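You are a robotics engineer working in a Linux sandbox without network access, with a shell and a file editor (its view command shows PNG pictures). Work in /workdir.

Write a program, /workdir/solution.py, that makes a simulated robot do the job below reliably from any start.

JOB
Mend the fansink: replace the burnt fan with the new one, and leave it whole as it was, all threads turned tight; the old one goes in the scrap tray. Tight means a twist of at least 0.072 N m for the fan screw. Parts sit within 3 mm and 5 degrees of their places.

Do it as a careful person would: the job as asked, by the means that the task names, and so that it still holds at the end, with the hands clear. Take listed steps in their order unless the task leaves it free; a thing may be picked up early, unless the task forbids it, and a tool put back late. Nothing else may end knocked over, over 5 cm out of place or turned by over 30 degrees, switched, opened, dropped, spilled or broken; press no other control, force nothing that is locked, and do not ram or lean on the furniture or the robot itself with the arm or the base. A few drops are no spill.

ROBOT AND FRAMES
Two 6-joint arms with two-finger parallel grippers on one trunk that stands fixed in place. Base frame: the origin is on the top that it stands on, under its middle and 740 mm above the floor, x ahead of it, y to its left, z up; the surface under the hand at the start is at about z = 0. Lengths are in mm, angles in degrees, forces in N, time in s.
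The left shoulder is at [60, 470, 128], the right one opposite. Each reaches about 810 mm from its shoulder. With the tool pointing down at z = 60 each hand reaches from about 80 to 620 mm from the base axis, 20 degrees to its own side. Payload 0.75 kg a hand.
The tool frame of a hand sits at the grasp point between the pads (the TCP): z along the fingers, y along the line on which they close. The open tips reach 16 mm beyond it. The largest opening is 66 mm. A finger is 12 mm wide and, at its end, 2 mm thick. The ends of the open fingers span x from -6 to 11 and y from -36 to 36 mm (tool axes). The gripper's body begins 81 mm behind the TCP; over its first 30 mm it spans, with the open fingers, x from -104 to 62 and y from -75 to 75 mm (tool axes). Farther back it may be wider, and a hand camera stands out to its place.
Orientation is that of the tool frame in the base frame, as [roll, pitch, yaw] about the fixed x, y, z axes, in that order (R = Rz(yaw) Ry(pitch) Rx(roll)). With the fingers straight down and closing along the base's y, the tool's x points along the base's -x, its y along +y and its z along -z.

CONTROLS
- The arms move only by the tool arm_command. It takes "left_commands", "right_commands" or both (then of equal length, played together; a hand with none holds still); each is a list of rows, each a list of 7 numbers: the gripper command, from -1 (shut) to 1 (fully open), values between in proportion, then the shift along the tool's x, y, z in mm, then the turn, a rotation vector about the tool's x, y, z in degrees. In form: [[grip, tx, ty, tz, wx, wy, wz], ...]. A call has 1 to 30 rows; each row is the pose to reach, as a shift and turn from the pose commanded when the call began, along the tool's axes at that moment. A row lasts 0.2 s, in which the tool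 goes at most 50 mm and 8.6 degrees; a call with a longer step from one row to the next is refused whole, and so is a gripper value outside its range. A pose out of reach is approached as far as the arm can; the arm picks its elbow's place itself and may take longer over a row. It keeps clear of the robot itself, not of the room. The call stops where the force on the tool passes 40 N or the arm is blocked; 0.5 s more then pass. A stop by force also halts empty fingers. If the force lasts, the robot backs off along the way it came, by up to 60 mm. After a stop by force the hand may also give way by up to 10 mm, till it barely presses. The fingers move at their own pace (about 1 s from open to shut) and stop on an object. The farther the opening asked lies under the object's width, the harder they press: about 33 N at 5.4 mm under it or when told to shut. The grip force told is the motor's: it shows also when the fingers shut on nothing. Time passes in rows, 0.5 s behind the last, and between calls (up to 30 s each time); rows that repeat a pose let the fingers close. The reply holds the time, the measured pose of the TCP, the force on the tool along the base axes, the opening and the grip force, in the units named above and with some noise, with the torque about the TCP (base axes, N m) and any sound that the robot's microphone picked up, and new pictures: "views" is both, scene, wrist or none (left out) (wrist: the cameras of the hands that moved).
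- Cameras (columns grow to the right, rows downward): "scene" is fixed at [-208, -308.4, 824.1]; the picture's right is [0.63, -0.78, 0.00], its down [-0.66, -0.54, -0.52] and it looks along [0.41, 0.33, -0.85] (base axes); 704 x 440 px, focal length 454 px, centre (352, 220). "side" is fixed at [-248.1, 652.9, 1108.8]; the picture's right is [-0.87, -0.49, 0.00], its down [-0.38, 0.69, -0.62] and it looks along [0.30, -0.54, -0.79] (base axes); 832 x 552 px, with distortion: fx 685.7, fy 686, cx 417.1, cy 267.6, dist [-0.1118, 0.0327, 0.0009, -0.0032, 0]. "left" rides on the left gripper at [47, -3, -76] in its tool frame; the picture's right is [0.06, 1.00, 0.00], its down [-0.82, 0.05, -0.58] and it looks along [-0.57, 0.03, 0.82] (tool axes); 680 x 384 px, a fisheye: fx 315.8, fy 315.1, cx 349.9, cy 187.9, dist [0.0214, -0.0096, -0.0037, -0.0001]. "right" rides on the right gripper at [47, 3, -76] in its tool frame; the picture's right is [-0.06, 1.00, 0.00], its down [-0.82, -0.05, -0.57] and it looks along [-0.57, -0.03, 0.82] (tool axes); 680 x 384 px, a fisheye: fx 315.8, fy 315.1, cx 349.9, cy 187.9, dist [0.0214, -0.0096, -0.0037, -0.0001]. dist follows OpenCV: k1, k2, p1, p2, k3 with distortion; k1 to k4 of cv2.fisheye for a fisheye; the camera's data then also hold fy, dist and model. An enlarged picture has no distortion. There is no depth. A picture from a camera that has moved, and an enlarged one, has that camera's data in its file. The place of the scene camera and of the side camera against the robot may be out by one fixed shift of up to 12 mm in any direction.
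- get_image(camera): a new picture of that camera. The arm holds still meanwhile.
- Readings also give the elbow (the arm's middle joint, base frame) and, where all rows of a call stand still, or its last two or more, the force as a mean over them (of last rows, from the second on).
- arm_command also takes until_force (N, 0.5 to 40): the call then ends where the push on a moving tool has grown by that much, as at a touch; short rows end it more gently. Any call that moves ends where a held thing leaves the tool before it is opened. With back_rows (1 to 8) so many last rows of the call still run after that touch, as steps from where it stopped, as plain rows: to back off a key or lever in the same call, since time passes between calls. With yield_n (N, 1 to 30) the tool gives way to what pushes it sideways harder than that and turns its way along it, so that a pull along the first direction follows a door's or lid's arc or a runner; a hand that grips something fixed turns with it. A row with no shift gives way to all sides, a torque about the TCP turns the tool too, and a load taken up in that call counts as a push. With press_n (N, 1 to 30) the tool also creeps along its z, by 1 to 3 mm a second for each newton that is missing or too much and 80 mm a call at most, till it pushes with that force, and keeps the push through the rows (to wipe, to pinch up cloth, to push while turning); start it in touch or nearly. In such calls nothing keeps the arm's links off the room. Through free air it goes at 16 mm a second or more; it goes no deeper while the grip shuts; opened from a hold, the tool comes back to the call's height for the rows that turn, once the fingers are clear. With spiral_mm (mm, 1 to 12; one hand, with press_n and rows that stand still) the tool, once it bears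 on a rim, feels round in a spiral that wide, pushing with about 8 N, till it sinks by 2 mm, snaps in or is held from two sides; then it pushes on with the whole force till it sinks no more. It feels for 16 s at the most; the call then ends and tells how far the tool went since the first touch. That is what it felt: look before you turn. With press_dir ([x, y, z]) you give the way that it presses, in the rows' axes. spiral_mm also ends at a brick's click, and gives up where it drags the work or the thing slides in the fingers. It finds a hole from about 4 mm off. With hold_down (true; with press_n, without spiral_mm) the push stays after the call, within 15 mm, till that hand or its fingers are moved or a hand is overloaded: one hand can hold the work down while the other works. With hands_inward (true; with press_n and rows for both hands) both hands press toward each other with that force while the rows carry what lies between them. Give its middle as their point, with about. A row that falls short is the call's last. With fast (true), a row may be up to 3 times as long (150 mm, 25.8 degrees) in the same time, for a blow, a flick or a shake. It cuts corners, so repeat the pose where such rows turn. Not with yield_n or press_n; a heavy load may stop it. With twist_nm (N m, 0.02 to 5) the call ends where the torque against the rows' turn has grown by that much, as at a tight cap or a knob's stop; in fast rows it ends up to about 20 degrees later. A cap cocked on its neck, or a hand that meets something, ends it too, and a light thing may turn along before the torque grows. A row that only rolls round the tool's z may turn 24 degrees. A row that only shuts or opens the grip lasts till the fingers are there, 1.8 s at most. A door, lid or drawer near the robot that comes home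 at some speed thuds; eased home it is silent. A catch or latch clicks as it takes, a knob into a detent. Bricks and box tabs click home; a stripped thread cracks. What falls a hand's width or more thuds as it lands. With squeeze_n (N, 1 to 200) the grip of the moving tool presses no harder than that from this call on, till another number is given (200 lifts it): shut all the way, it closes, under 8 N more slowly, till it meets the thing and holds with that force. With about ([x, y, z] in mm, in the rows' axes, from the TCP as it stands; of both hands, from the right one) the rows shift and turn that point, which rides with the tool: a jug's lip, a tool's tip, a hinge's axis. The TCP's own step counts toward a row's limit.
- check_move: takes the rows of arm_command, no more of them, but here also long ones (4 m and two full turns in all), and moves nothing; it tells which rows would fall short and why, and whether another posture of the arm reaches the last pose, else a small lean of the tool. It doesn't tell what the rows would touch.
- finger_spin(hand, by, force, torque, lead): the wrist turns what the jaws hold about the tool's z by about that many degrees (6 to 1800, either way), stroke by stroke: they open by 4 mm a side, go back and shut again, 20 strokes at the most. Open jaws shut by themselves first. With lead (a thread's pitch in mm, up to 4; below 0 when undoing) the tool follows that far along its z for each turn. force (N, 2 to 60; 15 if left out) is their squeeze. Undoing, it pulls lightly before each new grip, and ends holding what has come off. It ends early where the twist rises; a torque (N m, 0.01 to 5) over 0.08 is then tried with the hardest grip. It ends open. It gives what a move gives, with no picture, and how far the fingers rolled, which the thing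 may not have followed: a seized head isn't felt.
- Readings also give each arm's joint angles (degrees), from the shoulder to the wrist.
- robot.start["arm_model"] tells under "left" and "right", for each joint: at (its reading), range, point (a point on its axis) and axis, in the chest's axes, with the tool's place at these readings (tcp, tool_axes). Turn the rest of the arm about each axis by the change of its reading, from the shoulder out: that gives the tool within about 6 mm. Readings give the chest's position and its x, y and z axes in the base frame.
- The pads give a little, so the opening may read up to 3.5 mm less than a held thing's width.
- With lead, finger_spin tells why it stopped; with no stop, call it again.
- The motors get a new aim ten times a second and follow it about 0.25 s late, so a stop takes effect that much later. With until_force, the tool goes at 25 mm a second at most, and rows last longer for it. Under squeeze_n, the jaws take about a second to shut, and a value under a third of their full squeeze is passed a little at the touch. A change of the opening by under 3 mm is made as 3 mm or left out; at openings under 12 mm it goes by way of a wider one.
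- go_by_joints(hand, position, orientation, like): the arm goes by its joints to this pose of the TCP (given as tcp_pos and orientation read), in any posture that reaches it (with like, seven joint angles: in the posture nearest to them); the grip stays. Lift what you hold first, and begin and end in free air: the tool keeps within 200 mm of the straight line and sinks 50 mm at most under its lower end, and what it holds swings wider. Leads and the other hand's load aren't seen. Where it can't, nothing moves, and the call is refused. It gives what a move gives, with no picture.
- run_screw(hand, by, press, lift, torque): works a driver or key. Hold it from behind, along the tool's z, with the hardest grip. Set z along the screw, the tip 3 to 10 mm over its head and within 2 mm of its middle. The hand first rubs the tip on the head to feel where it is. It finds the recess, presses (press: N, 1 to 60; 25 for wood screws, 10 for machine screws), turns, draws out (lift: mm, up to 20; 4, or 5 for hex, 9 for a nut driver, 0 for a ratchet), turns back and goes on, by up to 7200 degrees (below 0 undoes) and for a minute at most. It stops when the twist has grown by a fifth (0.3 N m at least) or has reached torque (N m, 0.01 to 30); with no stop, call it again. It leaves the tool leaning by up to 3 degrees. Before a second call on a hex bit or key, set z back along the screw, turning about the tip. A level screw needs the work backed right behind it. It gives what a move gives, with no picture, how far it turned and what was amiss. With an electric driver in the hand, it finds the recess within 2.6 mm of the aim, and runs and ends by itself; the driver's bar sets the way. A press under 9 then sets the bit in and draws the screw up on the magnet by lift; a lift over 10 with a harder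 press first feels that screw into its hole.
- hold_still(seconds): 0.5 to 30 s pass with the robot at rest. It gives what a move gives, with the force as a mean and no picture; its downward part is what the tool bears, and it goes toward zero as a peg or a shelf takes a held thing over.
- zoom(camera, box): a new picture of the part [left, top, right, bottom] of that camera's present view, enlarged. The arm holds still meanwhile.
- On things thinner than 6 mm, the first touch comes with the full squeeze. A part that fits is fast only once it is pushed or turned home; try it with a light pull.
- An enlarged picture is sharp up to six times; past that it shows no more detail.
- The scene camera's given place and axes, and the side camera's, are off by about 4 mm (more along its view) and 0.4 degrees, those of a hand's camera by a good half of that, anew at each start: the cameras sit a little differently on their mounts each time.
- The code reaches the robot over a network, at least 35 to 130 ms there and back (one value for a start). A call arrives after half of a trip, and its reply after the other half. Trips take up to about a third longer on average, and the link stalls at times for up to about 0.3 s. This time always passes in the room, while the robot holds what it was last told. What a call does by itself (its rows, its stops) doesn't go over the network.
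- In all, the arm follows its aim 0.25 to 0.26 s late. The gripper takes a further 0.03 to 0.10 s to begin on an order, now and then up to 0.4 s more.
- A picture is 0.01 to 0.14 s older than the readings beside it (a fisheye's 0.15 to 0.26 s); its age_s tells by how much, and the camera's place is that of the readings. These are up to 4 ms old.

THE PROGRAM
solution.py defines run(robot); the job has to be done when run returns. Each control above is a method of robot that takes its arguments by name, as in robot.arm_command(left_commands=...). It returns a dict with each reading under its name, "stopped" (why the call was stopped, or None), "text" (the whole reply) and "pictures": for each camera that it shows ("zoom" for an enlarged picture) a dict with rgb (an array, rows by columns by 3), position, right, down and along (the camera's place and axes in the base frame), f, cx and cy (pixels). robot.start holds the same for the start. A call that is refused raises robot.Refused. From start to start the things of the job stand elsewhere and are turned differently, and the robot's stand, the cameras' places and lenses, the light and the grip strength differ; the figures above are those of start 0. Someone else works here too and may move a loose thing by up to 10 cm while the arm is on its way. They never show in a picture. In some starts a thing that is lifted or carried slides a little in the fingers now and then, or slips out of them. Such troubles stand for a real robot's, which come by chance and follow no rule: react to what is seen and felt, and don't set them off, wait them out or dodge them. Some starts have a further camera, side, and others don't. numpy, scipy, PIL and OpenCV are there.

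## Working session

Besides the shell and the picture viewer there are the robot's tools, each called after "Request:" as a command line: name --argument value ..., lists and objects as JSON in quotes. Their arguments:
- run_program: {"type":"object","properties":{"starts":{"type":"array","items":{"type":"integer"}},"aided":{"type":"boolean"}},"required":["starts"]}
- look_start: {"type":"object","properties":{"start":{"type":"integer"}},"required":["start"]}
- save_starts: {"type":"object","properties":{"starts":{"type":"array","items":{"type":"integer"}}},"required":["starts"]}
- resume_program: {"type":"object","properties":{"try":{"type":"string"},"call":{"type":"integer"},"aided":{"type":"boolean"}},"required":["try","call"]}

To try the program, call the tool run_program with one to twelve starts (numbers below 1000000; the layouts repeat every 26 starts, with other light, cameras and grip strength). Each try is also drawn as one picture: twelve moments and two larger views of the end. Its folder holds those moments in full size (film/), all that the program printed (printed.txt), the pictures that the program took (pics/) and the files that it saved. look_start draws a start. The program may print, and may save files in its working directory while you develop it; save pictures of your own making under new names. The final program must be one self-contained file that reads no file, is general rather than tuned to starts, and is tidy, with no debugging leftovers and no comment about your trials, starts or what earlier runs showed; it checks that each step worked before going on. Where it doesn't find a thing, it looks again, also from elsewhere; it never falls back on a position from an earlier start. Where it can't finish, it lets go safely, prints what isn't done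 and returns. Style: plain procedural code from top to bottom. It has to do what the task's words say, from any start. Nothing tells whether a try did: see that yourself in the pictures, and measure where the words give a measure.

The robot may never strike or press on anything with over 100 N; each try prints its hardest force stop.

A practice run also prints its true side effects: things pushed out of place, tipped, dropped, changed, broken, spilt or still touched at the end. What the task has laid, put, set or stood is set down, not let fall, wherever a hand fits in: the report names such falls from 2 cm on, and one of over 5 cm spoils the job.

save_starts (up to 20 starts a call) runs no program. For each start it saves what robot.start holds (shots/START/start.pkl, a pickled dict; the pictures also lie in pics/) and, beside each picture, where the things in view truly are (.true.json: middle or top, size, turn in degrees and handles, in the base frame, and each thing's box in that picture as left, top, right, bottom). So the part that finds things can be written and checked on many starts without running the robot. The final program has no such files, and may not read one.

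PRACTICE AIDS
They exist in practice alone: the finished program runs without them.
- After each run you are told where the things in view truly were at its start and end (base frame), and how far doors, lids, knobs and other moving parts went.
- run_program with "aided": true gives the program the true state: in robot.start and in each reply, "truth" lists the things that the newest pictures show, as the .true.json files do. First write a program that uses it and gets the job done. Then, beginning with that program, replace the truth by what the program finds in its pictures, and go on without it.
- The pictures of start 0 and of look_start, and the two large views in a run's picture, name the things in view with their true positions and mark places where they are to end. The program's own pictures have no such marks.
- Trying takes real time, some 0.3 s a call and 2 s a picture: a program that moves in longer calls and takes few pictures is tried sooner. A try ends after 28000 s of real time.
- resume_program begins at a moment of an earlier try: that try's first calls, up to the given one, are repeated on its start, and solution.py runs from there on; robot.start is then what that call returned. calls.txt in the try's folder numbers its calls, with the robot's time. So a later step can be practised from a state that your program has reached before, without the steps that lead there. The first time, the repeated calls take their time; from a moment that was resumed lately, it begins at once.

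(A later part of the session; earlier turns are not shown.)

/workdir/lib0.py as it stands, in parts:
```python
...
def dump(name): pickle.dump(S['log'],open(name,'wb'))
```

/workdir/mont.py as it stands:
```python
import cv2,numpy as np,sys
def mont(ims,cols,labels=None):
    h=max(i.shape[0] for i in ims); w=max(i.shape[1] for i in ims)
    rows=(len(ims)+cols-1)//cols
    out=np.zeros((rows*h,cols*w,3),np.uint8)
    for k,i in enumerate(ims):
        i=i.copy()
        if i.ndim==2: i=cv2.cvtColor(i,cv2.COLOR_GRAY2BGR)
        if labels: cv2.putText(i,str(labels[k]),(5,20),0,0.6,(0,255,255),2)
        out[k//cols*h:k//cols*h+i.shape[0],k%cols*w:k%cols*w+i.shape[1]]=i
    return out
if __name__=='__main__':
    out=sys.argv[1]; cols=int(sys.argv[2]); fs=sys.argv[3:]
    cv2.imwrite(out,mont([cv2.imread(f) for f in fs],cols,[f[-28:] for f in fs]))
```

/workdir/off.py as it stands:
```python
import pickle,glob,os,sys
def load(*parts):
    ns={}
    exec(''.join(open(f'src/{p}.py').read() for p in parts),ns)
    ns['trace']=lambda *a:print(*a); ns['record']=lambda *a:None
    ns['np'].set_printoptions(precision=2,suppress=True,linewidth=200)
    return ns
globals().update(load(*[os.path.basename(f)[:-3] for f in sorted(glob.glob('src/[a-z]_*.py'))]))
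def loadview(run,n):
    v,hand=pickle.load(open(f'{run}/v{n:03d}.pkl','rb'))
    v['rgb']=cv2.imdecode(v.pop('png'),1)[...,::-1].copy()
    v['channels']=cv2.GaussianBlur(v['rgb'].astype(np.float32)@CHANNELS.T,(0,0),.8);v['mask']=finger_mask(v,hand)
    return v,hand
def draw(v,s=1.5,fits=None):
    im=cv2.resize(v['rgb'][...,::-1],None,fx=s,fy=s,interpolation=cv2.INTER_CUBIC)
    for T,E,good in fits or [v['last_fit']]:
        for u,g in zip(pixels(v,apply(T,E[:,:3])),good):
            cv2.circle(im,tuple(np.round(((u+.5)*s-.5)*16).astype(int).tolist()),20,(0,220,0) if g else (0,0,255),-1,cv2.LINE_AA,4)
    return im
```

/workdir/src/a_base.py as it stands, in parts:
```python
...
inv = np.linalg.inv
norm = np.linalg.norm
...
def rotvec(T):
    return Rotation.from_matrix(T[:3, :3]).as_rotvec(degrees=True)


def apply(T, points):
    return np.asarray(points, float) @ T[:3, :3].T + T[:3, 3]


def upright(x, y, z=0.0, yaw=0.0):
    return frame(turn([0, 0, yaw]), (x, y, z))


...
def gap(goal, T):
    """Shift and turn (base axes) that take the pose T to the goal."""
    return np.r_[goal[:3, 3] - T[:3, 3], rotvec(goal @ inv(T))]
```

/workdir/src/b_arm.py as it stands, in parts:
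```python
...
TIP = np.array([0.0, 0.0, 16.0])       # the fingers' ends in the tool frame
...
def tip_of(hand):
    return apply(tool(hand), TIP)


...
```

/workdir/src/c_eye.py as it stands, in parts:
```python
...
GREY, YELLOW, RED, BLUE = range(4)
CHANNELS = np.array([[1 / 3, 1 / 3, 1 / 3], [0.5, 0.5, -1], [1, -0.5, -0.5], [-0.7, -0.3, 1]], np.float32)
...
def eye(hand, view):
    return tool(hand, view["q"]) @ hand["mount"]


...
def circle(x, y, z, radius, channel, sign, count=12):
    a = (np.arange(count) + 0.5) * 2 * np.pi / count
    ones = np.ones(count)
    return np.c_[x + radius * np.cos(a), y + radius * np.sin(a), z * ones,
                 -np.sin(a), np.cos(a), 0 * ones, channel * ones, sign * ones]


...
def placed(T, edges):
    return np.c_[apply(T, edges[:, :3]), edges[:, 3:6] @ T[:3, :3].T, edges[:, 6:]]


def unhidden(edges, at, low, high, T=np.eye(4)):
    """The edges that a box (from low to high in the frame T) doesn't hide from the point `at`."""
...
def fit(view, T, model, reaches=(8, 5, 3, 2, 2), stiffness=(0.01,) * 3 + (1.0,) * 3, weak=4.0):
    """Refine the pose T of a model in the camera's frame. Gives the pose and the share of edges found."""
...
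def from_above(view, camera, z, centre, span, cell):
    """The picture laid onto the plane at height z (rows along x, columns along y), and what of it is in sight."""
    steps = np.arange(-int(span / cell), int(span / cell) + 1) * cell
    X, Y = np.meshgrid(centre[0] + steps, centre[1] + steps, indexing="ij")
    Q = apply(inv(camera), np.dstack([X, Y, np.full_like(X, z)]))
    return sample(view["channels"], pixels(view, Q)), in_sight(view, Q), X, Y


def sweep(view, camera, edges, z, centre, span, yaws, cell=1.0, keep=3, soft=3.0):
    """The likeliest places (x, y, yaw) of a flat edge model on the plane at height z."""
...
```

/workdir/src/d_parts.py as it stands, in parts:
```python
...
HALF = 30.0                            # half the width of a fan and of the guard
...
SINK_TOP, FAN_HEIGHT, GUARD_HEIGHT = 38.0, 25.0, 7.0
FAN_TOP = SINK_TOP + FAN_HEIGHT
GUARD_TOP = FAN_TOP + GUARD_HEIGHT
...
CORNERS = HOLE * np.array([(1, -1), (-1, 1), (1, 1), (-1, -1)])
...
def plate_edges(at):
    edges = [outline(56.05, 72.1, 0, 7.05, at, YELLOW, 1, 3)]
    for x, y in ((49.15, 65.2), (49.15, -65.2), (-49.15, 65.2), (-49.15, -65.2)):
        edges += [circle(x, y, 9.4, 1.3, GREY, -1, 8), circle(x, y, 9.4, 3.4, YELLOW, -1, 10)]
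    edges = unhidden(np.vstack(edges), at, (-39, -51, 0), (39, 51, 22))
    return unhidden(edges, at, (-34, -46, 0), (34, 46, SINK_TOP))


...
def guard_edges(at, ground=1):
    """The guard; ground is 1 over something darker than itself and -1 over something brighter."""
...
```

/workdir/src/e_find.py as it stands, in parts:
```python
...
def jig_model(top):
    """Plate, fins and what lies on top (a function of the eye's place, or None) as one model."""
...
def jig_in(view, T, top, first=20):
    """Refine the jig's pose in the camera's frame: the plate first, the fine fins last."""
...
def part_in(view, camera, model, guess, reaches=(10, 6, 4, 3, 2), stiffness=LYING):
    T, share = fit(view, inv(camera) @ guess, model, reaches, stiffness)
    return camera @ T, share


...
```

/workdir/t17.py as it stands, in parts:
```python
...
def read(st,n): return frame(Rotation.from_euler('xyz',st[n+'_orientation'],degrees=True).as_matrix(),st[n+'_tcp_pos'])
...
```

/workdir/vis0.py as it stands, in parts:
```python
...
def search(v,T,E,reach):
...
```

```bash
cd /workdir && cat > t22.py <<'EOF'
from off import *
import re,ast
def lv(run,n):
    v,h=pickle.load(open(f'{run}/v{n:03d}.pkl','rb')); v['rgb']=cv2.imdecode(v.pop('png'),1)[...,::-1].copy()
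    v['channels']=cv2.GaussianBlur(v['rgb'].astype(np.float32)@CHANNELS.T,(0,0),.8); v['mask']=None; v['q']=h['q']; return v,h
ring=np.vstack([circle(0,0,0,3.55,GREY,1,40),circle(0,0,0,2.78,GREY,-1,40)])
data=[]
for run,jig in (('runs/016_start8',pickle.load(open('runs/016_start8/state.pkl','rb'))[2]),)*1+(('runs/018_start8',pickle.load(open('runs/016_start8/state.pkl','rb'))[2]),):
    lines=open(run+'/log.txt').read().split('\n'); cur=None
    for l in lines:
        if l.startswith('stroke') or l.startswith('   back'):
            cur=ast.literal_eval(re.search(r'\[\(\[.*\)\]',l).group(0))
        if l.startswith('look') and cur:
            n=int(l.split()[1]); v,h=lv(run,n)
            if v['f']<1000: continue
            tip=tip_of(h); k=0 if apply(inv(jig),tip)[1]<0 else 1
            s=apply(jig,(*CORNERS[k],74))
            if norm(tip[:2]-s[:2])>3: continue
            t=[c for c in cur if (c[0][1]<0)==(k==0)][0]
            cam=eye(h,v)
            x,y,_=sweep(v,cam,ring,74,s[:2],4,[0],0.1,1,1.0)[0]
            flat,seen,X,Y=from_above(v,cam,74,(x,y),4.6,0.1)
            away=s[:2]-cam[:2,3]; d=norm(away); away/=d
            off=np.array([x,y])-s[:2]
            rise=off@away*(cam[2,3]-74)/d
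            data.append((run[5:8],k,t[1],flat[...,0],seen.mean()))
            print(run[5:8],n,k,t[0][2],t[1],'rise %.2f side %.2f'%(rise,off[0]*away[1]-off[1]*away[0]),'seen %.2f'%seen.mean())
pickle.dump(data,open('w/heads.pkl','wb'))
ims=[np.clip(d[3],0,255).astype(np.uint8) for d in data]; ims+=[ims[0]*0]*(-len(ims)%14)
cv2.imwrite('w/a.png',np.vstack([np.hstack(ims[i:i+14]) for i in range(0,len(ims),14)]))
EOF
python3 t22.py | paste - - 
```

```text
016 8 0 55.0 -130.0 rise 0.40 side -0.08 seen 0.92	016 10 0 55.0 -164.0 rise 1.17 side -0.04 seen 0.96
016 12 0 56.0 168.0 rise 2.11 side 0.05 seen 1.00	016 14 0 57.0 141.0 rise 3.00 side 0.12 seen 1.00
016 16 0 57.0 109.0 rise 2.51 side -0.08 seen 0.97	016 18 0 57.0 103.0 rise 2.35 side -0.05 seen 0.90
016 20 0 57.0 78.0 rise 2.31 side -0.03 seen 0.99	Traceback (most recent call last):
  File "/workdir/t22.py", line 19, in <module>
    t=[c for c in cur if (c[0][1]<0)==(k==0)][0]
      ~~~~~~~~~~~~~~~~~~~~~~~~~~~~~~~~~~~~~~~^^^
IndexError: list index out of range
```

View /workdir/w/a.png

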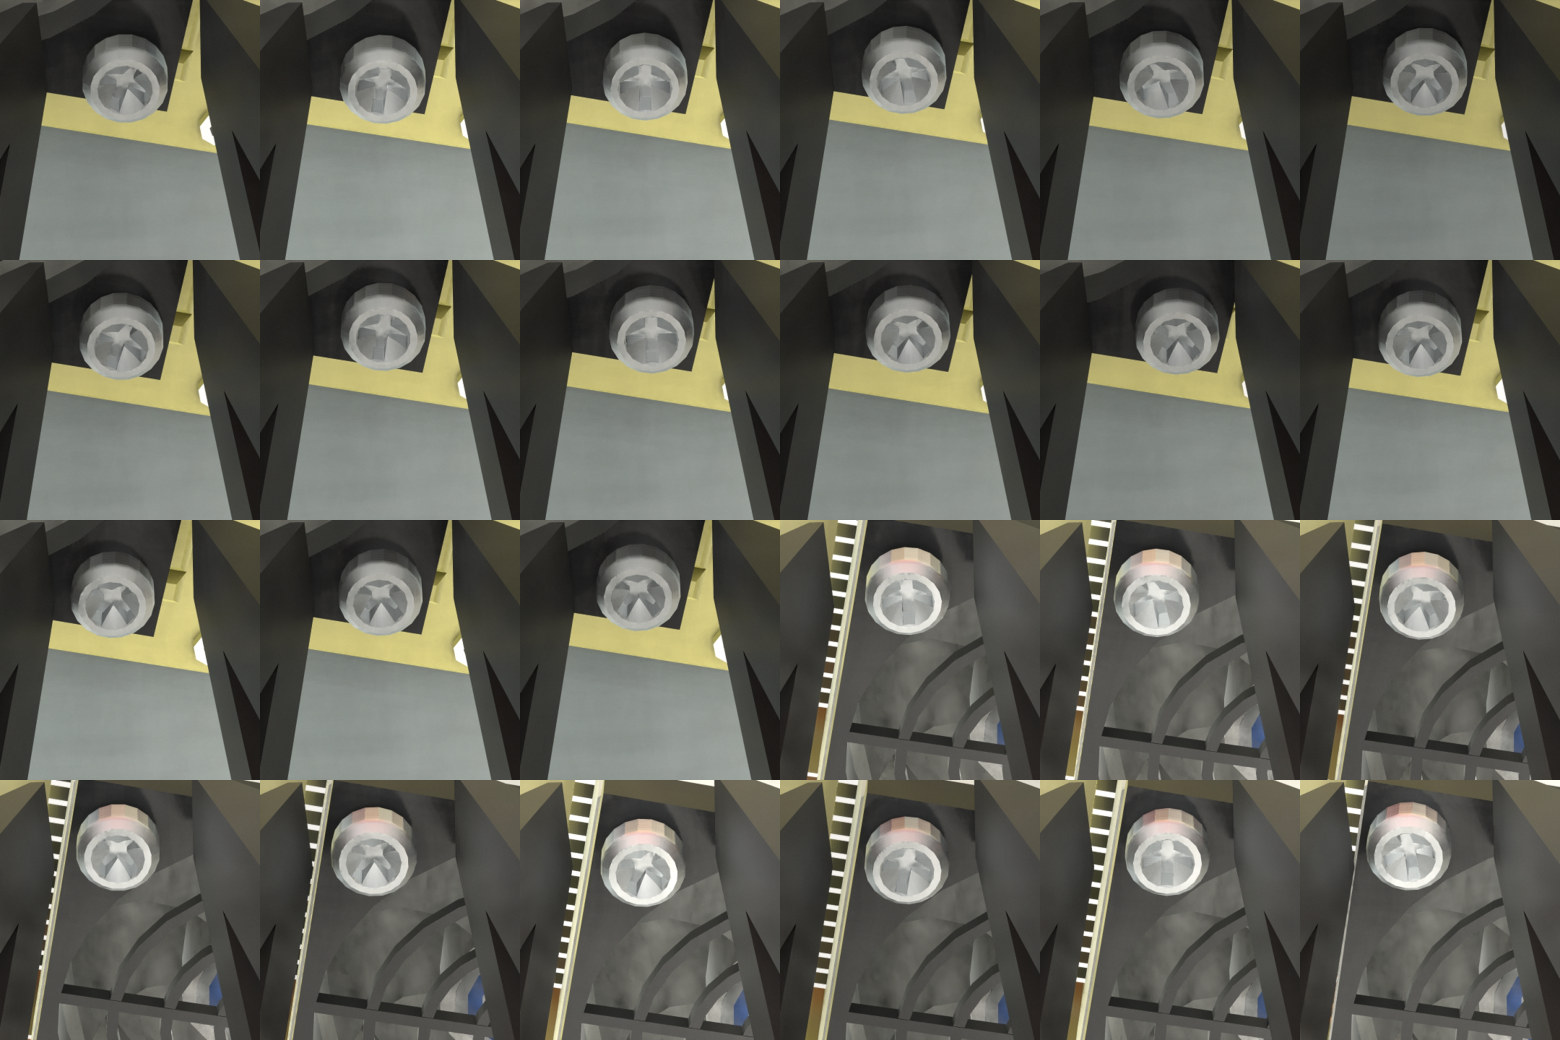

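```bash
cd /workdir && sed -i 's/            t=\[c for c in cur if (c\[0\]\[1\]<0)==(k==0)\]\[0\]/            t=[c for c in cur if (c[0][1]<0)==(k==0)]\n            if not t: continue\n            t=t[0]/' t22.py && python3 t22.py | paste - - ; cat > t23.py <<'EOF'
import pickle,numpy as np,cv2
D=pickle.load(open('w/heads.pkl','rb'))
Y,X=np.mgrid[-46:47,-46:47]*.1; r=np.hypot(X,Y)
def pat(f):
    f=cv2.GaussianBlur(f,(0,0),1.2)-cv2.GaussianBlur(f,(0,0),6); p=f[r<2.3]; p=p-p.mean(); return p/np.linalg.norm(p)
out={}
for i,a in enumerate(D):
    for b in D[:i]:
        if a[:2]==b[:2]:
            d=abs((a[2]-b[2]+45)%90-45); out.setdefault(int(d//3)*3,[]).append(pat(a[3])@pat(b[3]))
for k in sorted(out): print(k,len(out[k]),'%.2f %.2f %.2f'%(min(out[k]),np.median(out[k]),max(out[k])))
EOF
python3 t23.py
```

```text
016 8 0 55.0 -130.0 rise 0.40 side -0.08 seen 0.92	016 10 0 55.0 -164.0 rise 1.17 side -0.04 seen 0.96
016 12 0 56.0 168.0 rise 2.11 side 0.05 seen 1.00	016 14 0 57.0 141.0 rise 3.00 side 0.12 seen 1.00
016 16 0 57.0 109.0 rise 2.51 side -0.08 seen 0.97	016 18 0 57.0 103.0 rise 2.35 side -0.05 seen 0.90
016 20 0 57.0 78.0 rise 2.31 side -0.03 seen 0.99	016 27 1 55.0 -130.0 rise 0.98 side 0.04 seen 0.88
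016 29 1 55.0 -160.0 rise 1.60 side -0.01 seen 0.92	016 31 1 56.0 170.0 rise 1.73 side -0.21 seen 1.00
016 33 1 57.0 142.0 rise 3.93 side -0.30 seen 0.97	016 35 1 57.0 113.0 rise 2.33 side -0.16 seen 1.00
016 37 1 57.0 79.0 rise 3.07 side -0.22 seen 1.00	016 39 1 57.0 60.0 rise 2.59 side -0.44 seen 0.99
018 6 0 57.0 -93.0 rise 3.94 side 0.51 seen 1.00	018 8 0 57.0 101.0 rise 1.62 side 0.30 seen 1.00
018 9 0 56.0 -65.0 rise 1.48 side 0.08 seen 1.00	018 11 0 56.0 130.0 rise 1.10 side 0.15 seen 1.00
018 12 0 56.0 -36.0 rise 1.32 side 0.06 seen 1.00	018 14 0 55.0 165.0 rise 0.02 side -0.10 seen 1.00
018 15 0 55.0 -2.0 rise -0.37 side -0.02 seen 1.00	018 17 0 55.0 -167.0 rise 0.58 side 0.04 seen 1.00
018 18 0 54.0 61.0 rise -0.07 side 0.30 seen 1.00	018 20 0 54.0 62.0 rise 0.87 side 0.27 seen 1.00
018 21 0 54.0 61.0 rise 0.72 side 0.95 seen 1.00	018 23 0 54.0 60.0 rise 0.94 side 1.05 seen 1.00
018 24 0 55.0 60.0 rise -0.29 side 0.49 seen 1.00	018 26 0 54.0 59.0 rise 0.70 side 0.34 seen 1.00
018 31 1 57.0 14.0 rise 2.50 side 0.05 seen 1.00	018 32 1 57.0 -151.0 rise 4.15 side 0.70 seen 1.00
018 34 1 56.0 43.0 rise 2.17 side 0.21 seen 1.00	018 35 1 56.0 -125.0 rise 0.10 side 0.51 seen 1.00
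018 37 1 56.0 -122.0 rise 2.54 side 0.20 seen 1.00	018 38 1 56.0 71.0 rise 4.62 side -0.29 seen 1.00
018 40 1 56.0 -95.0 rise 0.53 side 0.13 seen 1.00	018 41 1 55.0 99.0 rise 0.34 side 0.83 seen 1.00
018 43 1 55.0 -67.0 rise 0.13 side 0.51 seen 1.00	018 44 1 54.0 128.0 rise 0.19 side 0.01 seen 1.00
018 46 1 54.0 7.0 rise -0.96 side -0.04 seen 1.00	018 49 1 54.0 4.0 rise -0.40 side 0.08 seen 1.00Traceback (most recent call last):
  File "/workdir/t23.py", line 10, in <module>
    d=abs((a[2]-b[2]+45)%90-45); out.setdefault(int(d//3)*3,[]).append(pat(a[3])@pat(b[3]))
                                                                       ~~~^^^^^^
  File "/workdir/t23.py", line 5, in pat
    f=cv2.GaussianBlur(f,(0,0),1.2)-cv2.GaussianBlur(f,(0,0),6); p=f[r<2.3]; p=p-p.mean(); return p/np.linalg.norm(p)
                                                                   ~^^^^^^^
IndexError: boolean index did not match indexed array along axis 0; size of axis is 91 but size of corresponding boolean axis is 93
```

```bash
cd /workdir && sed -i 's/-46:47,-46:47/-45:46,-45:46/' t23.py && python3 t23.py
```

```text
0 21 0.80 0.93 0.98
3 10 0.54 0.77 0.89
6 9 0.59 0.62 0.72
9 5 0.38 0.59 0.67
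12 17 0.19 0.52 0.57
15 12 0.07 0.41 0.56
18 10 -0.01 0.18 0.50
21 6 0.04 0.12 0.40
24 11 0.18 0.25 0.44
27 32 -0.02 0.18 0.47
30 12 0.01 0.24 0.41
33 16 -0.01 0.16 0.39
36 8 -0.02 0.08 0.26
39 14 0.04 0.21 0.26
42 16 0.05 0.20 0.30
```

```bash
cd /workdir && cat > t24.py <<'EOF'
from off import *
exec(open('t22.py').read().split('ring=')[0].split('import re,ast')[1])
ring=np.vstack([circle(0,0,0,3.55,GREY,1,40),circle(0,0,0,2.78,GREY,-1,40)])
jig=pickle.load(open('runs/016_start8/state.pkl','rb'))[2]
for run,g in (('runs/016_start8',1),('runs/018_start8',-1)):
    for n in range(2,50):
        try: c,h=lv(run,n); v,h0=loadview(run,n-1)
        except FileNotFoundError: continue
        if c['f']<1000 or v['f']>1000: continue
        k=0 if apply(inv(jig),tip_of(h))[1]<0 else 1
        top=lambda at: placed(upright(0,0,FAN_TOP),guard_edges(at-[0,0,FAN_TOP],g))
        out=[]
        cam0=eye(h0,v); cam1=eye(h,v)
        S=(0.01,)*3+(400.,400.,1.)
        Ta=inv(cam1)@jig
        Tb,sb=fit(v,inv(cam0)@jig,jig_model(top),(8,5,3,2,2),S)
        Tc,sc=fit(v,Tb,top,(4,3,2,2),(0.01,0.01,30,4000,4000,30))
        for T in (Ta,Tb,Tc):
            cam=inv(T); s=np.array([*CORNERS[k],74])
            x,y,_=sweep(c,cam,ring,74,s[:2],4,[0],0.1,1,1.0)[0]
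            away=s[:2]-cam[:2,3]; d=norm(away); away/=d
            off=np.array([x,y])-s[:2]
            out.append('rise %5.2f side %5.2f z %.1f'%(off@away*(cam[2,3]-74)/d,off[0]*away[1]-off[1]*away[0],apply(cam@inv(h['mount']),TIP)[2]))
        print(run[5:8],n,k,' | '.join(out),'%.2f %.2f'%(sb,sc))
EOF
python3 t24.py
```

```text
016 6 0 rise  0.00 side -0.00 z 71.6 | rise  0.00 side -0.00 z 71.6 | rise  0.00 side -0.00 z 71.6 0.76 0.67
016 8 0 rise  0.41 side -0.06 z 71.8 | rise  0.41 side -0.06 z 71.8 | rise  0.60 side -0.04 z 71.8 0.80 0.70
016 10 0 rise  1.20 side -0.10 z 72.3 | rise  1.01 side -0.11 z 72.3 | rise  1.20 side -0.10 z 72.3 0.76 0.65
016 12 0 rise  2.14 side  0.02 z 72.7 | rise  2.18 side -0.09 z 72.6 | rise  2.14 side  0.01 z 72.5 0.76 0.65
016 14 0 rise  3.02 side  0.13 z 72.9 | rise  3.24 side  0.15 z 72.7 | rise  3.24 side  0.15 z 72.7 0.73 0.65
016 16 0 rise  2.36 side -0.10 z 73.1 | rise  2.70 side  0.05 z 73.3 | rise  2.70 side  0.05 z 73.3 0.69 0.68
016 18 0 rise  2.39 side -0.06 z 73.4 | rise  2.18 side -0.08 z 73.4 | rise  2.38 side -0.06 z 73.5 0.74 0.67
016 20 0 rise  2.35 side -0.05 z 73.3 | rise  2.35 side -0.05 z 73.3 | rise  2.50 side  0.07 z 73.3 0.76 0.66
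016 25 1 rise -0.52 side -0.15 z 71.0 | rise -0.52 side -0.15 z 71.0 | rise -0.37 side -0.04 z 71.0 0.96 0.89
016 27 1 rise  0.97 side  0.08 z 72.3 | rise  0.51 side  0.25 z 72.2 | rise  0.57 side  0.05 z 72.1 0.92 0.87
016 29 1 rise  1.63 side -0.06 z 73.1 | rise  1.42 side -0.07 z 73.1 | rise  1.42 side -0.07 z 73.1 0.92 0.88
016 31 1 rise  1.60 side -0.26 z 73.3 | rise  2.65 side -0.17 z 73.3 | rise  2.45 side -0.19 z 73.3 0.78 0.86
016 33 1 rise  3.80 side -0.28 z 73.3 | rise  2.23 side -0.30 z 73.0 | rise  2.27 side -0.40 z 73.0 0.71 0.76
016 35 1 rise  2.38 side -0.17 z 73.7 | rise  3.03 side -0.11 z 73.7 | rise  3.03 side -0.11 z 73.7 0.83 0.83
016 37 1 rise  3.12 side -0.20 z 72.9 | rise  3.31 side -0.08 z 72.8 | rise  3.15 side -0.20 z 72.8 0.90 0.90
016 39 1 rise  2.68 side -0.44 z 73.7 | rise  2.68 side -0.44 z 73.7 | rise  2.68 side -0.44 z 73.7 0.89 0.92
018 5 0 rise  2.83 side  0.26 z 72.5 | rise  2.83 side  0.26 z 72.5 | rise  2.98 side  0.38 z 72.5 0.71 0.55
018 8 0 rise  1.79 side  0.27 z 73.1 | rise  2.17 side  0.41 z 72.9 | rise  1.64 side  0.26 z 73.0 0.56 0.49
018 11 0 rise  1.08 side  0.19 z 72.4 | rise  1.07 side  0.20 z 72.5 | rise  1.25 side  0.21 z 72.6 0.63 0.49
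018 14 0 rise  0.03 side -0.10 z 71.9 | rise  0.03 side -0.10 z 71.8 | rise  0.03 side -0.10 z 71.9 0.67 0.47
018 17 0 rise  0.57 side  0.06 z 70.9 | rise  0.44 side -0.16 z 71.7 | rise  0.78 side -0.03 z 71.2 0.51 0.55
018 20 0 rise  0.83 side  0.31 z 71.6 | rise  0.88 side  0.20 z 71.5 | rise  0.69 side  0.18 z 71.4 0.62 0.56
018 23 0 rise  1.02 side  1.00 z 71.2 | rise  0.87 side  0.28 z 71.5 | rise  0.87 side  0.28 z 71.4 0.55 0.55
018 26 0 rise  0.84 side  0.38 z 71.3 | rise  0.84 side  0.38 z 71.4 | rise  0.84 side  0.38 z 71.3 0.66 0.54
018 31 1 rise  2.30 side  0.13 z 73.6 | rise  2.30 side  0.13 z 73.7 | rise  4.46 side  0.34 z 73.7 0.78 0.53
018 34 1 rise  2.17 side  0.19 z 72.9 | rise  2.95 side  0.48 z 72.2 | rise  3.22 side  0.30 z 72.2 0.68 0.44
018 37 1 rise  2.54 side  0.19 z 72.0 | rise  2.21 side  0.39 z 72.7 | rise  1.29 side  0.21 z 72.7 0.70 0.35
018 40 1 rise  0.36 side  0.04 z 71.8 | rise  1.14 side -0.51 z 71.0 | rise  1.73 side  0.16 z 71.0 0.54 0.49
018 43 1 rise  0.06 side  0.51 z 71.6 | rise -0.15 side  0.59 z 71.6 | rise  0.06 side  0.51 z 71.6 0.80 0.41
018 46 1 rise -0.96 side -0.07 z 71.5 | rise -0.98 side  0.03 z 71.5 | rise -0.82 side  0.14 z 71.5 0.80 0.44
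018 49 1 rise -0.41 side  0.07 z 70.2 | rise -0.40 side  0.07 z 70.7 | rise -0.43 side  0.17 z 70.7 0.73 0.57
```

```bash
cd /workdir && cat > t25.py <<'EOF'
from off import *
import mont
jig=pickle.load(open('runs/016_start8/state.pkl','rb'))[2]
top=lambda at: placed(upright(0,0,FAN_TOP),guard_edges(at-[0,0,FAN_TOP],-1))
ims=[]
for n in (1,16,22,39):
    v,h=loadview('runs/018_start8',n)
    T,s=jig_in(v,inv(eye(h,v))@jig,top,8); print(n,s); ims.append(draw(v,1.15))
cv2.imwrite('w/a.png',np.vstack([np.hstack(ims[:2]),np.hstack(ims[2:])]))
EOF
python3 t25.py
```

```text
1 0.8235294117647058
16 0.6683168316831684
22 0.5522388059701493
39 0.8466666666666667
```

View /workdir/w/a.png

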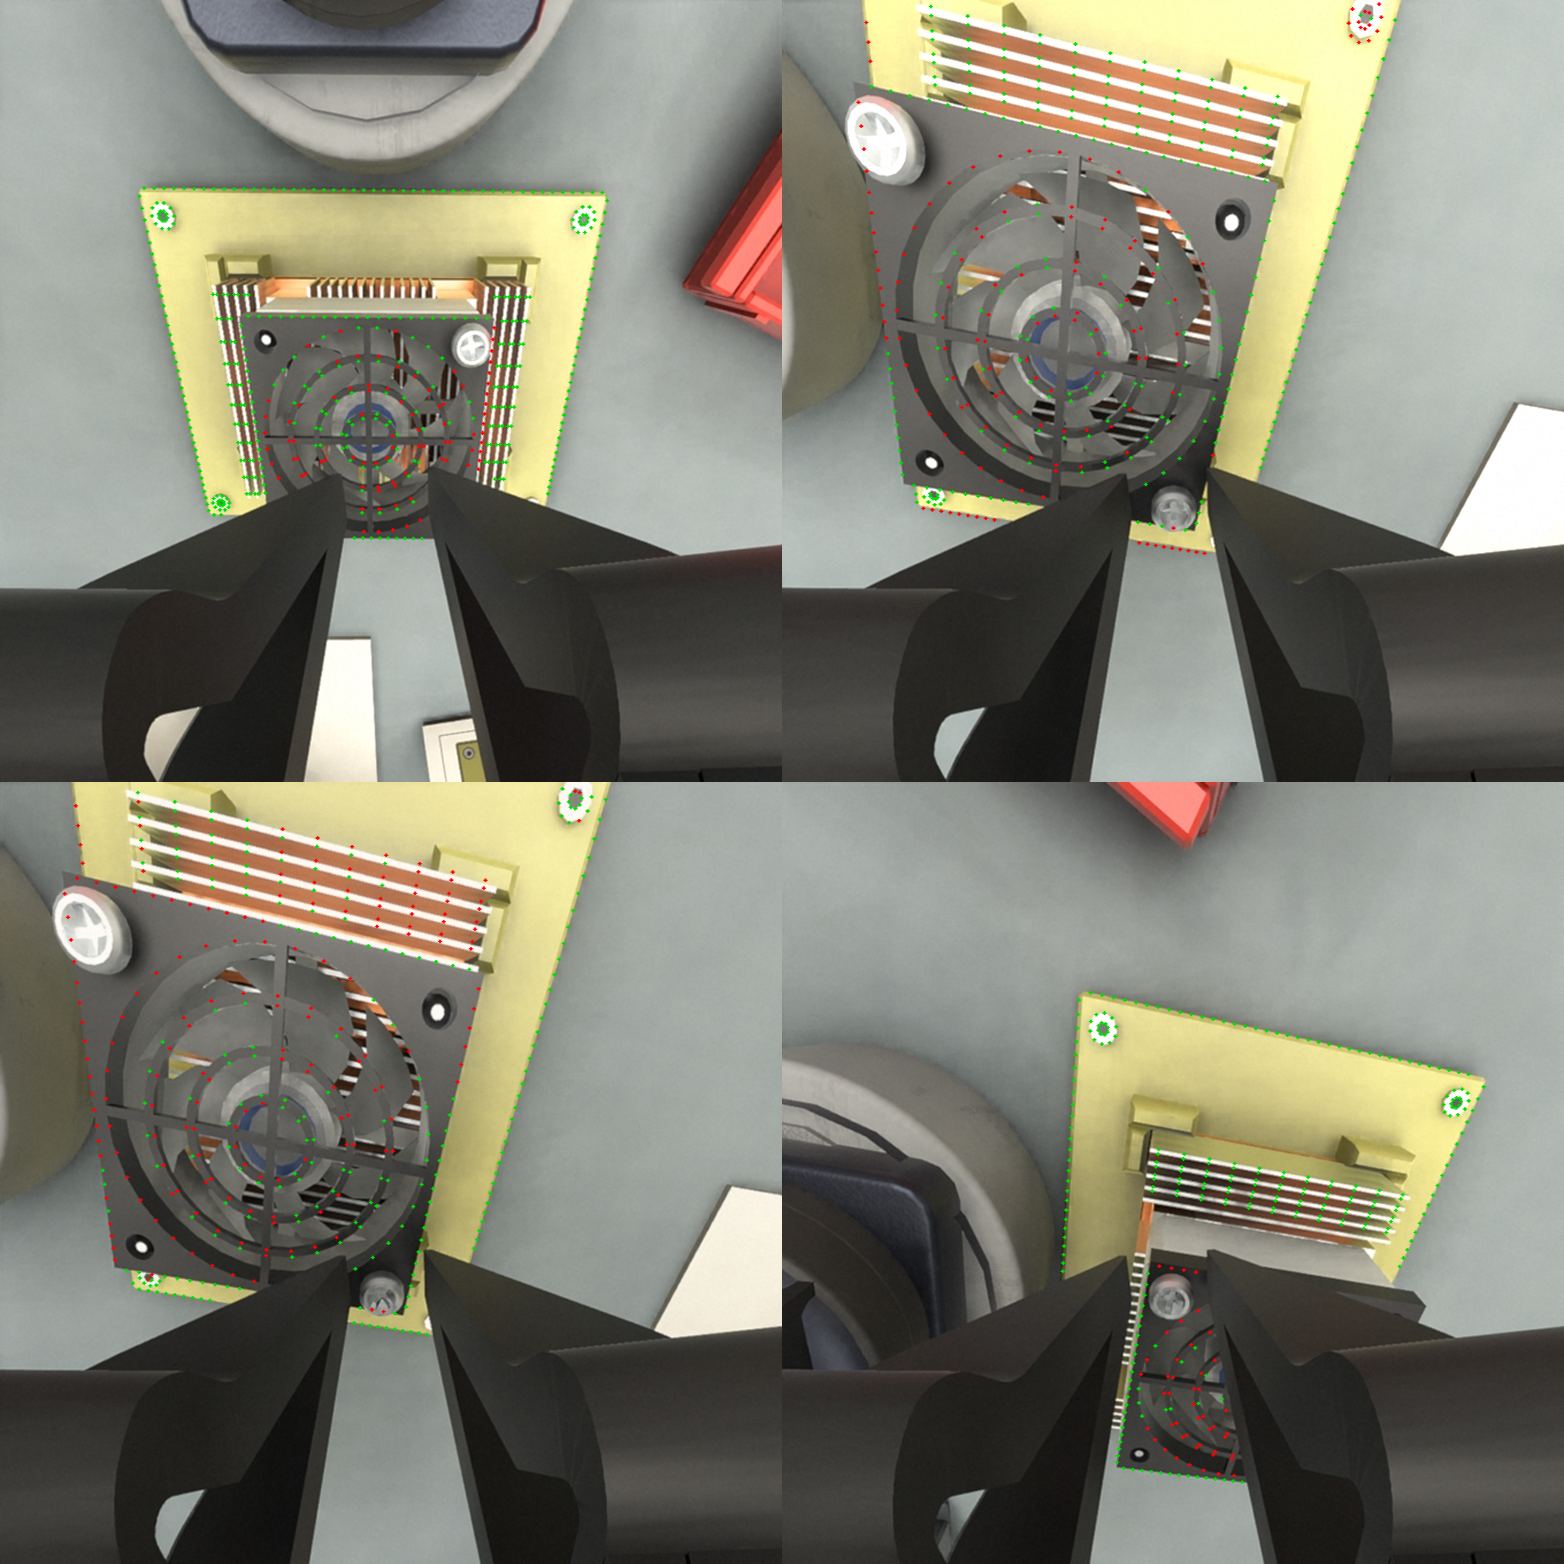

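```bash
cd /workdir && cat > t26.py <<'EOF'
from off import *
exec(open('t22.py').read().split('ring=')[0].split('import re,ast')[1])
ring=np.vstack([circle(0,0,0,3.55,GREY,1,40),circle(0,0,0,2.78,GREY,-1,40)])
L,R,jig=pickle.load(open('runs/016_start8/state.pkl','rb'))
def plate_under(at):
    return unhidden(plate_edges(at),at,(-HALF-1.5,-HALF-1.5,SINK_TOP),(HALF+1.5,HALF+1.5,GUARD_TOP+1))
for run,g in (('runs/016_start8',1),('runs/018_start8',-1)):
    for n in range(2,50):
        try: c,h=lv(run,n); v,h0=loadview(run,n-1)
        except FileNotFoundError: continue
        if c['f']<1000 or v['f']>1000: continue
        k=0 if apply(inv(jig),tip_of(h))[1]<0 else 1
        pred=eye(R,v)
        T,s=fit(v,inv(pred)@jig,plate_under,(10,6,4,3,2,2))
        cam=jig@inv(T)
        G,sg=part_in(v,cam,lambda at:guard_edges(at,g),jig@upright(0,0,FAN_TOP),(6,4,3,2,2),(0.01,0.01,100,1000,1000,1))
        ax=apply(G,[*CORNERS[k],11])
        x,y,_=sweep(c,cam,ring,ax[2],ax[:2],4,[0],0.1,1,1.0)[0]
        away=ax[:2]-cam[:2,3]; d=norm(away); away/=d
        off=np.array([x,y])-ax[:2]
        Gj=inv(jig)@G
        print(run[5:8],n,k,'%.2f'%s,gap(cam@inv(h['mount']),pred@inv(h['mount'])),'guard %.2f'%sg,Gj[:3,3]-[0,0,63],rotvec(Gj),'rise %5.2f side %5.2f z %.1f'%(off@away*(cam[2,3]-74)/d,off[0]*away[1]-off[1]*away[0],apply(cam@inv(h['mount']),TIP)[2]))
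EOF
python3 t26.py
```

```text
016 6 0 0.97 [-0.29  0.37  0.14 -0.17 -0.42  0.  ] guard 0.68 [0.03 0.19 0.04] [-0.    0.    0.01] rise  0.00 side -0.00 z 71.7
016 8 0 0.99 [-0.44  0.55  0.04 -0.2  -0.4  -0.02] guard 0.71 [0.02 0.4  0.04] [-0.   0.   0.2] rise  0.59 side -0.06 z 71.9
016 10 0 0.97 [-0.25  0.6   0.14 -0.16 -0.44 -0.01] guard 0.66 [-0.16  0.48  0.06] [-0.    0.    0.16] rise  1.35 side -0.03 z 72.5
016 12 0 0.99 [-0.13  0.43  0.25 -0.2  -0.36 -0.02] guard 0.65 [0.35 0.57 0.07] [-0.    0.    0.04] rise  2.11 side -0.07 z 72.7
016 14 0 0.99 [-0.37  0.32  0.11 -0.2  -0.38 -0.01] guard 0.66 [0.46 0.02 0.06] [-0.    0.    0.06] rise  3.01 side  0.10 z 72.7
016 16 0 0.97 [-0.21  0.62  0.07 -0.21 -0.37 -0.01] guard 0.70 [-0.06  0.14  0.08] [-0.    0.    0.14] rise  2.70 side -0.06 z 73.2
016 18 0 0.97 [-0.23  0.5   0.21 -0.22 -0.39 -0.03] guard 0.68 [-0.23  0.55  0.06] [-0.    0.    0.13] rise  2.52 side -0.03 z 73.7
016 20 0 0.98 [-0.26  0.5   0.09 -0.18 -0.37 -0.03] guard 0.63 [-0.16  0.57  0.05] [-0.    0.    0.19] rise  2.64 side  0.10 z 73.6
016 25 1 1.00 [-0.88  1.11 -0.36 -0.73 -0.74  0.  ] guard 0.78 [-0.48  0.33  0.01] [-0.   -0.   -0.29] rise -1.27 side -0.08 z 70.8
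016 27 1 1.00 [-0.81  1.02 -0.47 -0.67 -0.69 -0.01] guard 0.76 [-0.68  0.43  0.01] [-0.   -0.    0.08] rise -0.37 side -0.02 z 72.0
016 29 1 1.00 [-0.94  1.19 -0.15 -0.71 -0.6  -0.02] guard 0.76 [-0.68  0.54  0.01] [-0.   -0.    0.05] rise  0.02 side -0.10 z 72.8
016 31 1 1.00 [-0.86  1.2  -0.19 -0.69 -0.64 -0.01] guard 0.76 [-0.81 -0.16  0.01] [-0.   -0.    0.08] rise  1.17 side -0.23 z 72.9
016 33 1 1.00 [-1.06  1.2  -0.26 -0.76 -0.65 -0.  ] guard 0.75 [-0.98  1.    0.01] [-0.   -0.    0.16] rise  2.35 side -0.25 z 72.5
016 35 1 1.00 [-0.95  1.43 -0.04 -0.65 -0.64 -0.01] guard 0.76 [-0.87  0.03  0.01] [-0.   -0.    0.02] rise  1.35 side -0.20 z 73.6
016 37 1 1.00 [-0.99  1.31 -0.21 -0.72 -0.65 -0.02] guard 0.79 [-0.83 -0.45  0.01] [-0.   -0.    0.06] rise  1.90 side -0.26 z 73.2
016 39 1 1.00 [-1.    1.46 -0.07 -0.78 -0.63 -0.02] guard 0.75 [-0.79 -0.46  0.01] [-0.   -0.   -0.02] rise  1.44 side -0.49 z 74.1
018 5 0 0.99 [-1.15  0.82  0.25 -0.17 -0.45 -0.03] guard 0.55 [0.16 0.44 0.09] [-0.    0.    0.18] rise  2.99 side  0.36 z 72.6
018 8 0 0.97 [-1.15  0.8   0.27 -0.2  -0.43  0.  ] guard 0.50 [ 0.14 -0.45  0.05] [-0.    0.   -0.32] rise  1.47 side  0.18 z 73.2
018 11 0 0.97 [-1.26  0.7   0.51 -0.15 -0.43 -0.01] guard 0.48 [-0.16 -0.44  0.04] [-0.    0.   -0.12] rise  1.13 side  0.05 z 72.5
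018 14 0 0.97 [-1.31  0.73  0.37 -0.16 -0.49  0.  ] guard 0.48 [-0.28 -0.53  0.04] [-0.    0.   -0.13] rise  0.02 side -0.10 z 72.1
018 17 0 0.97 [-1.15  0.88  0.3  -0.19 -0.5  -0.02] guard 0.56 [0.03 0.12 0.03] [-0.    0.   -0.12] rise  0.57 side  0.04 z 71.0
018 20 0 0.97 [-1.41  0.69  0.27 -0.16 -0.43  0.01] guard 0.57 [0.5  0.42 0.03] [-0.    0.   -0.04] rise  0.52 side  0.14 z 71.5
018 23 0 0.97 [-1.27  0.87  0.61 -0.16 -0.45  0.03] guard 0.57 [0.16 0.5  0.05] [-0.    0.   -0.59] rise  0.71 side  0.23 z 71.4
018 26 0 0.99 [-1.26  0.7   0.45 -0.11 -0.43  0.01] guard 0.56 [0.51 0.92 0.04] [-0.    0.   -0.07] rise  0.53 side  0.22 z 71.3
018 31 1 1.00 [-1.64  1.63 -0.02 -0.37 -0.66 -0.01] guard 0.54 [0.18 1.08 0.01] [-0.   -0.    0.03] rise  2.02 side  0.02 z 73.9
018 34 1 1.00 [-1.79  1.54  0.07 -0.53 -0.61 -0.04] guard 0.55 [0.03 0.54 0.01] [-0.   -0.    0.23] rise  2.35 side  0.12 z 72.8
018 37 1 1.00 [-1.51  1.48  0.29 -0.68 -0.52 -0.01] guard 0.42 [-0.25  0.92  0.01] [-0.   -0.    0.23] rise  1.48 side  0.17 z 71.6
018 40 1 1.00 [-2.03  1.5   0.17 -0.74 -0.68  0.01] guard 0.54 [0.16 0.23 0.01] [-0.   -0.    0.03] rise  0.53 side  0.13 z 71.7
018 43 1 1.00 [-1.54  1.65  0.38 -0.8  -0.51 -0.04] guard 0.42 [0.26 0.28 0.01] [-0.  -0.   0.5] rise -0.40 side  0.29 z 71.6
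018 46 1 1.00 [-1.69  1.71  0.38 -0.81 -0.61  0.05] guard 0.44 [0.13 0.53 0.01] [-0.   -0.   -0.11] rise -0.97 side  0.16 z 71.3
018 49 1 1.00 [-1.6   1.49  0.12 -0.68 -0.59  0.03] guard 0.57 [0.1  0.64 0.01] [-0.   -0.   -0.36] rise -0.59 side  0.17 z 70.3
```

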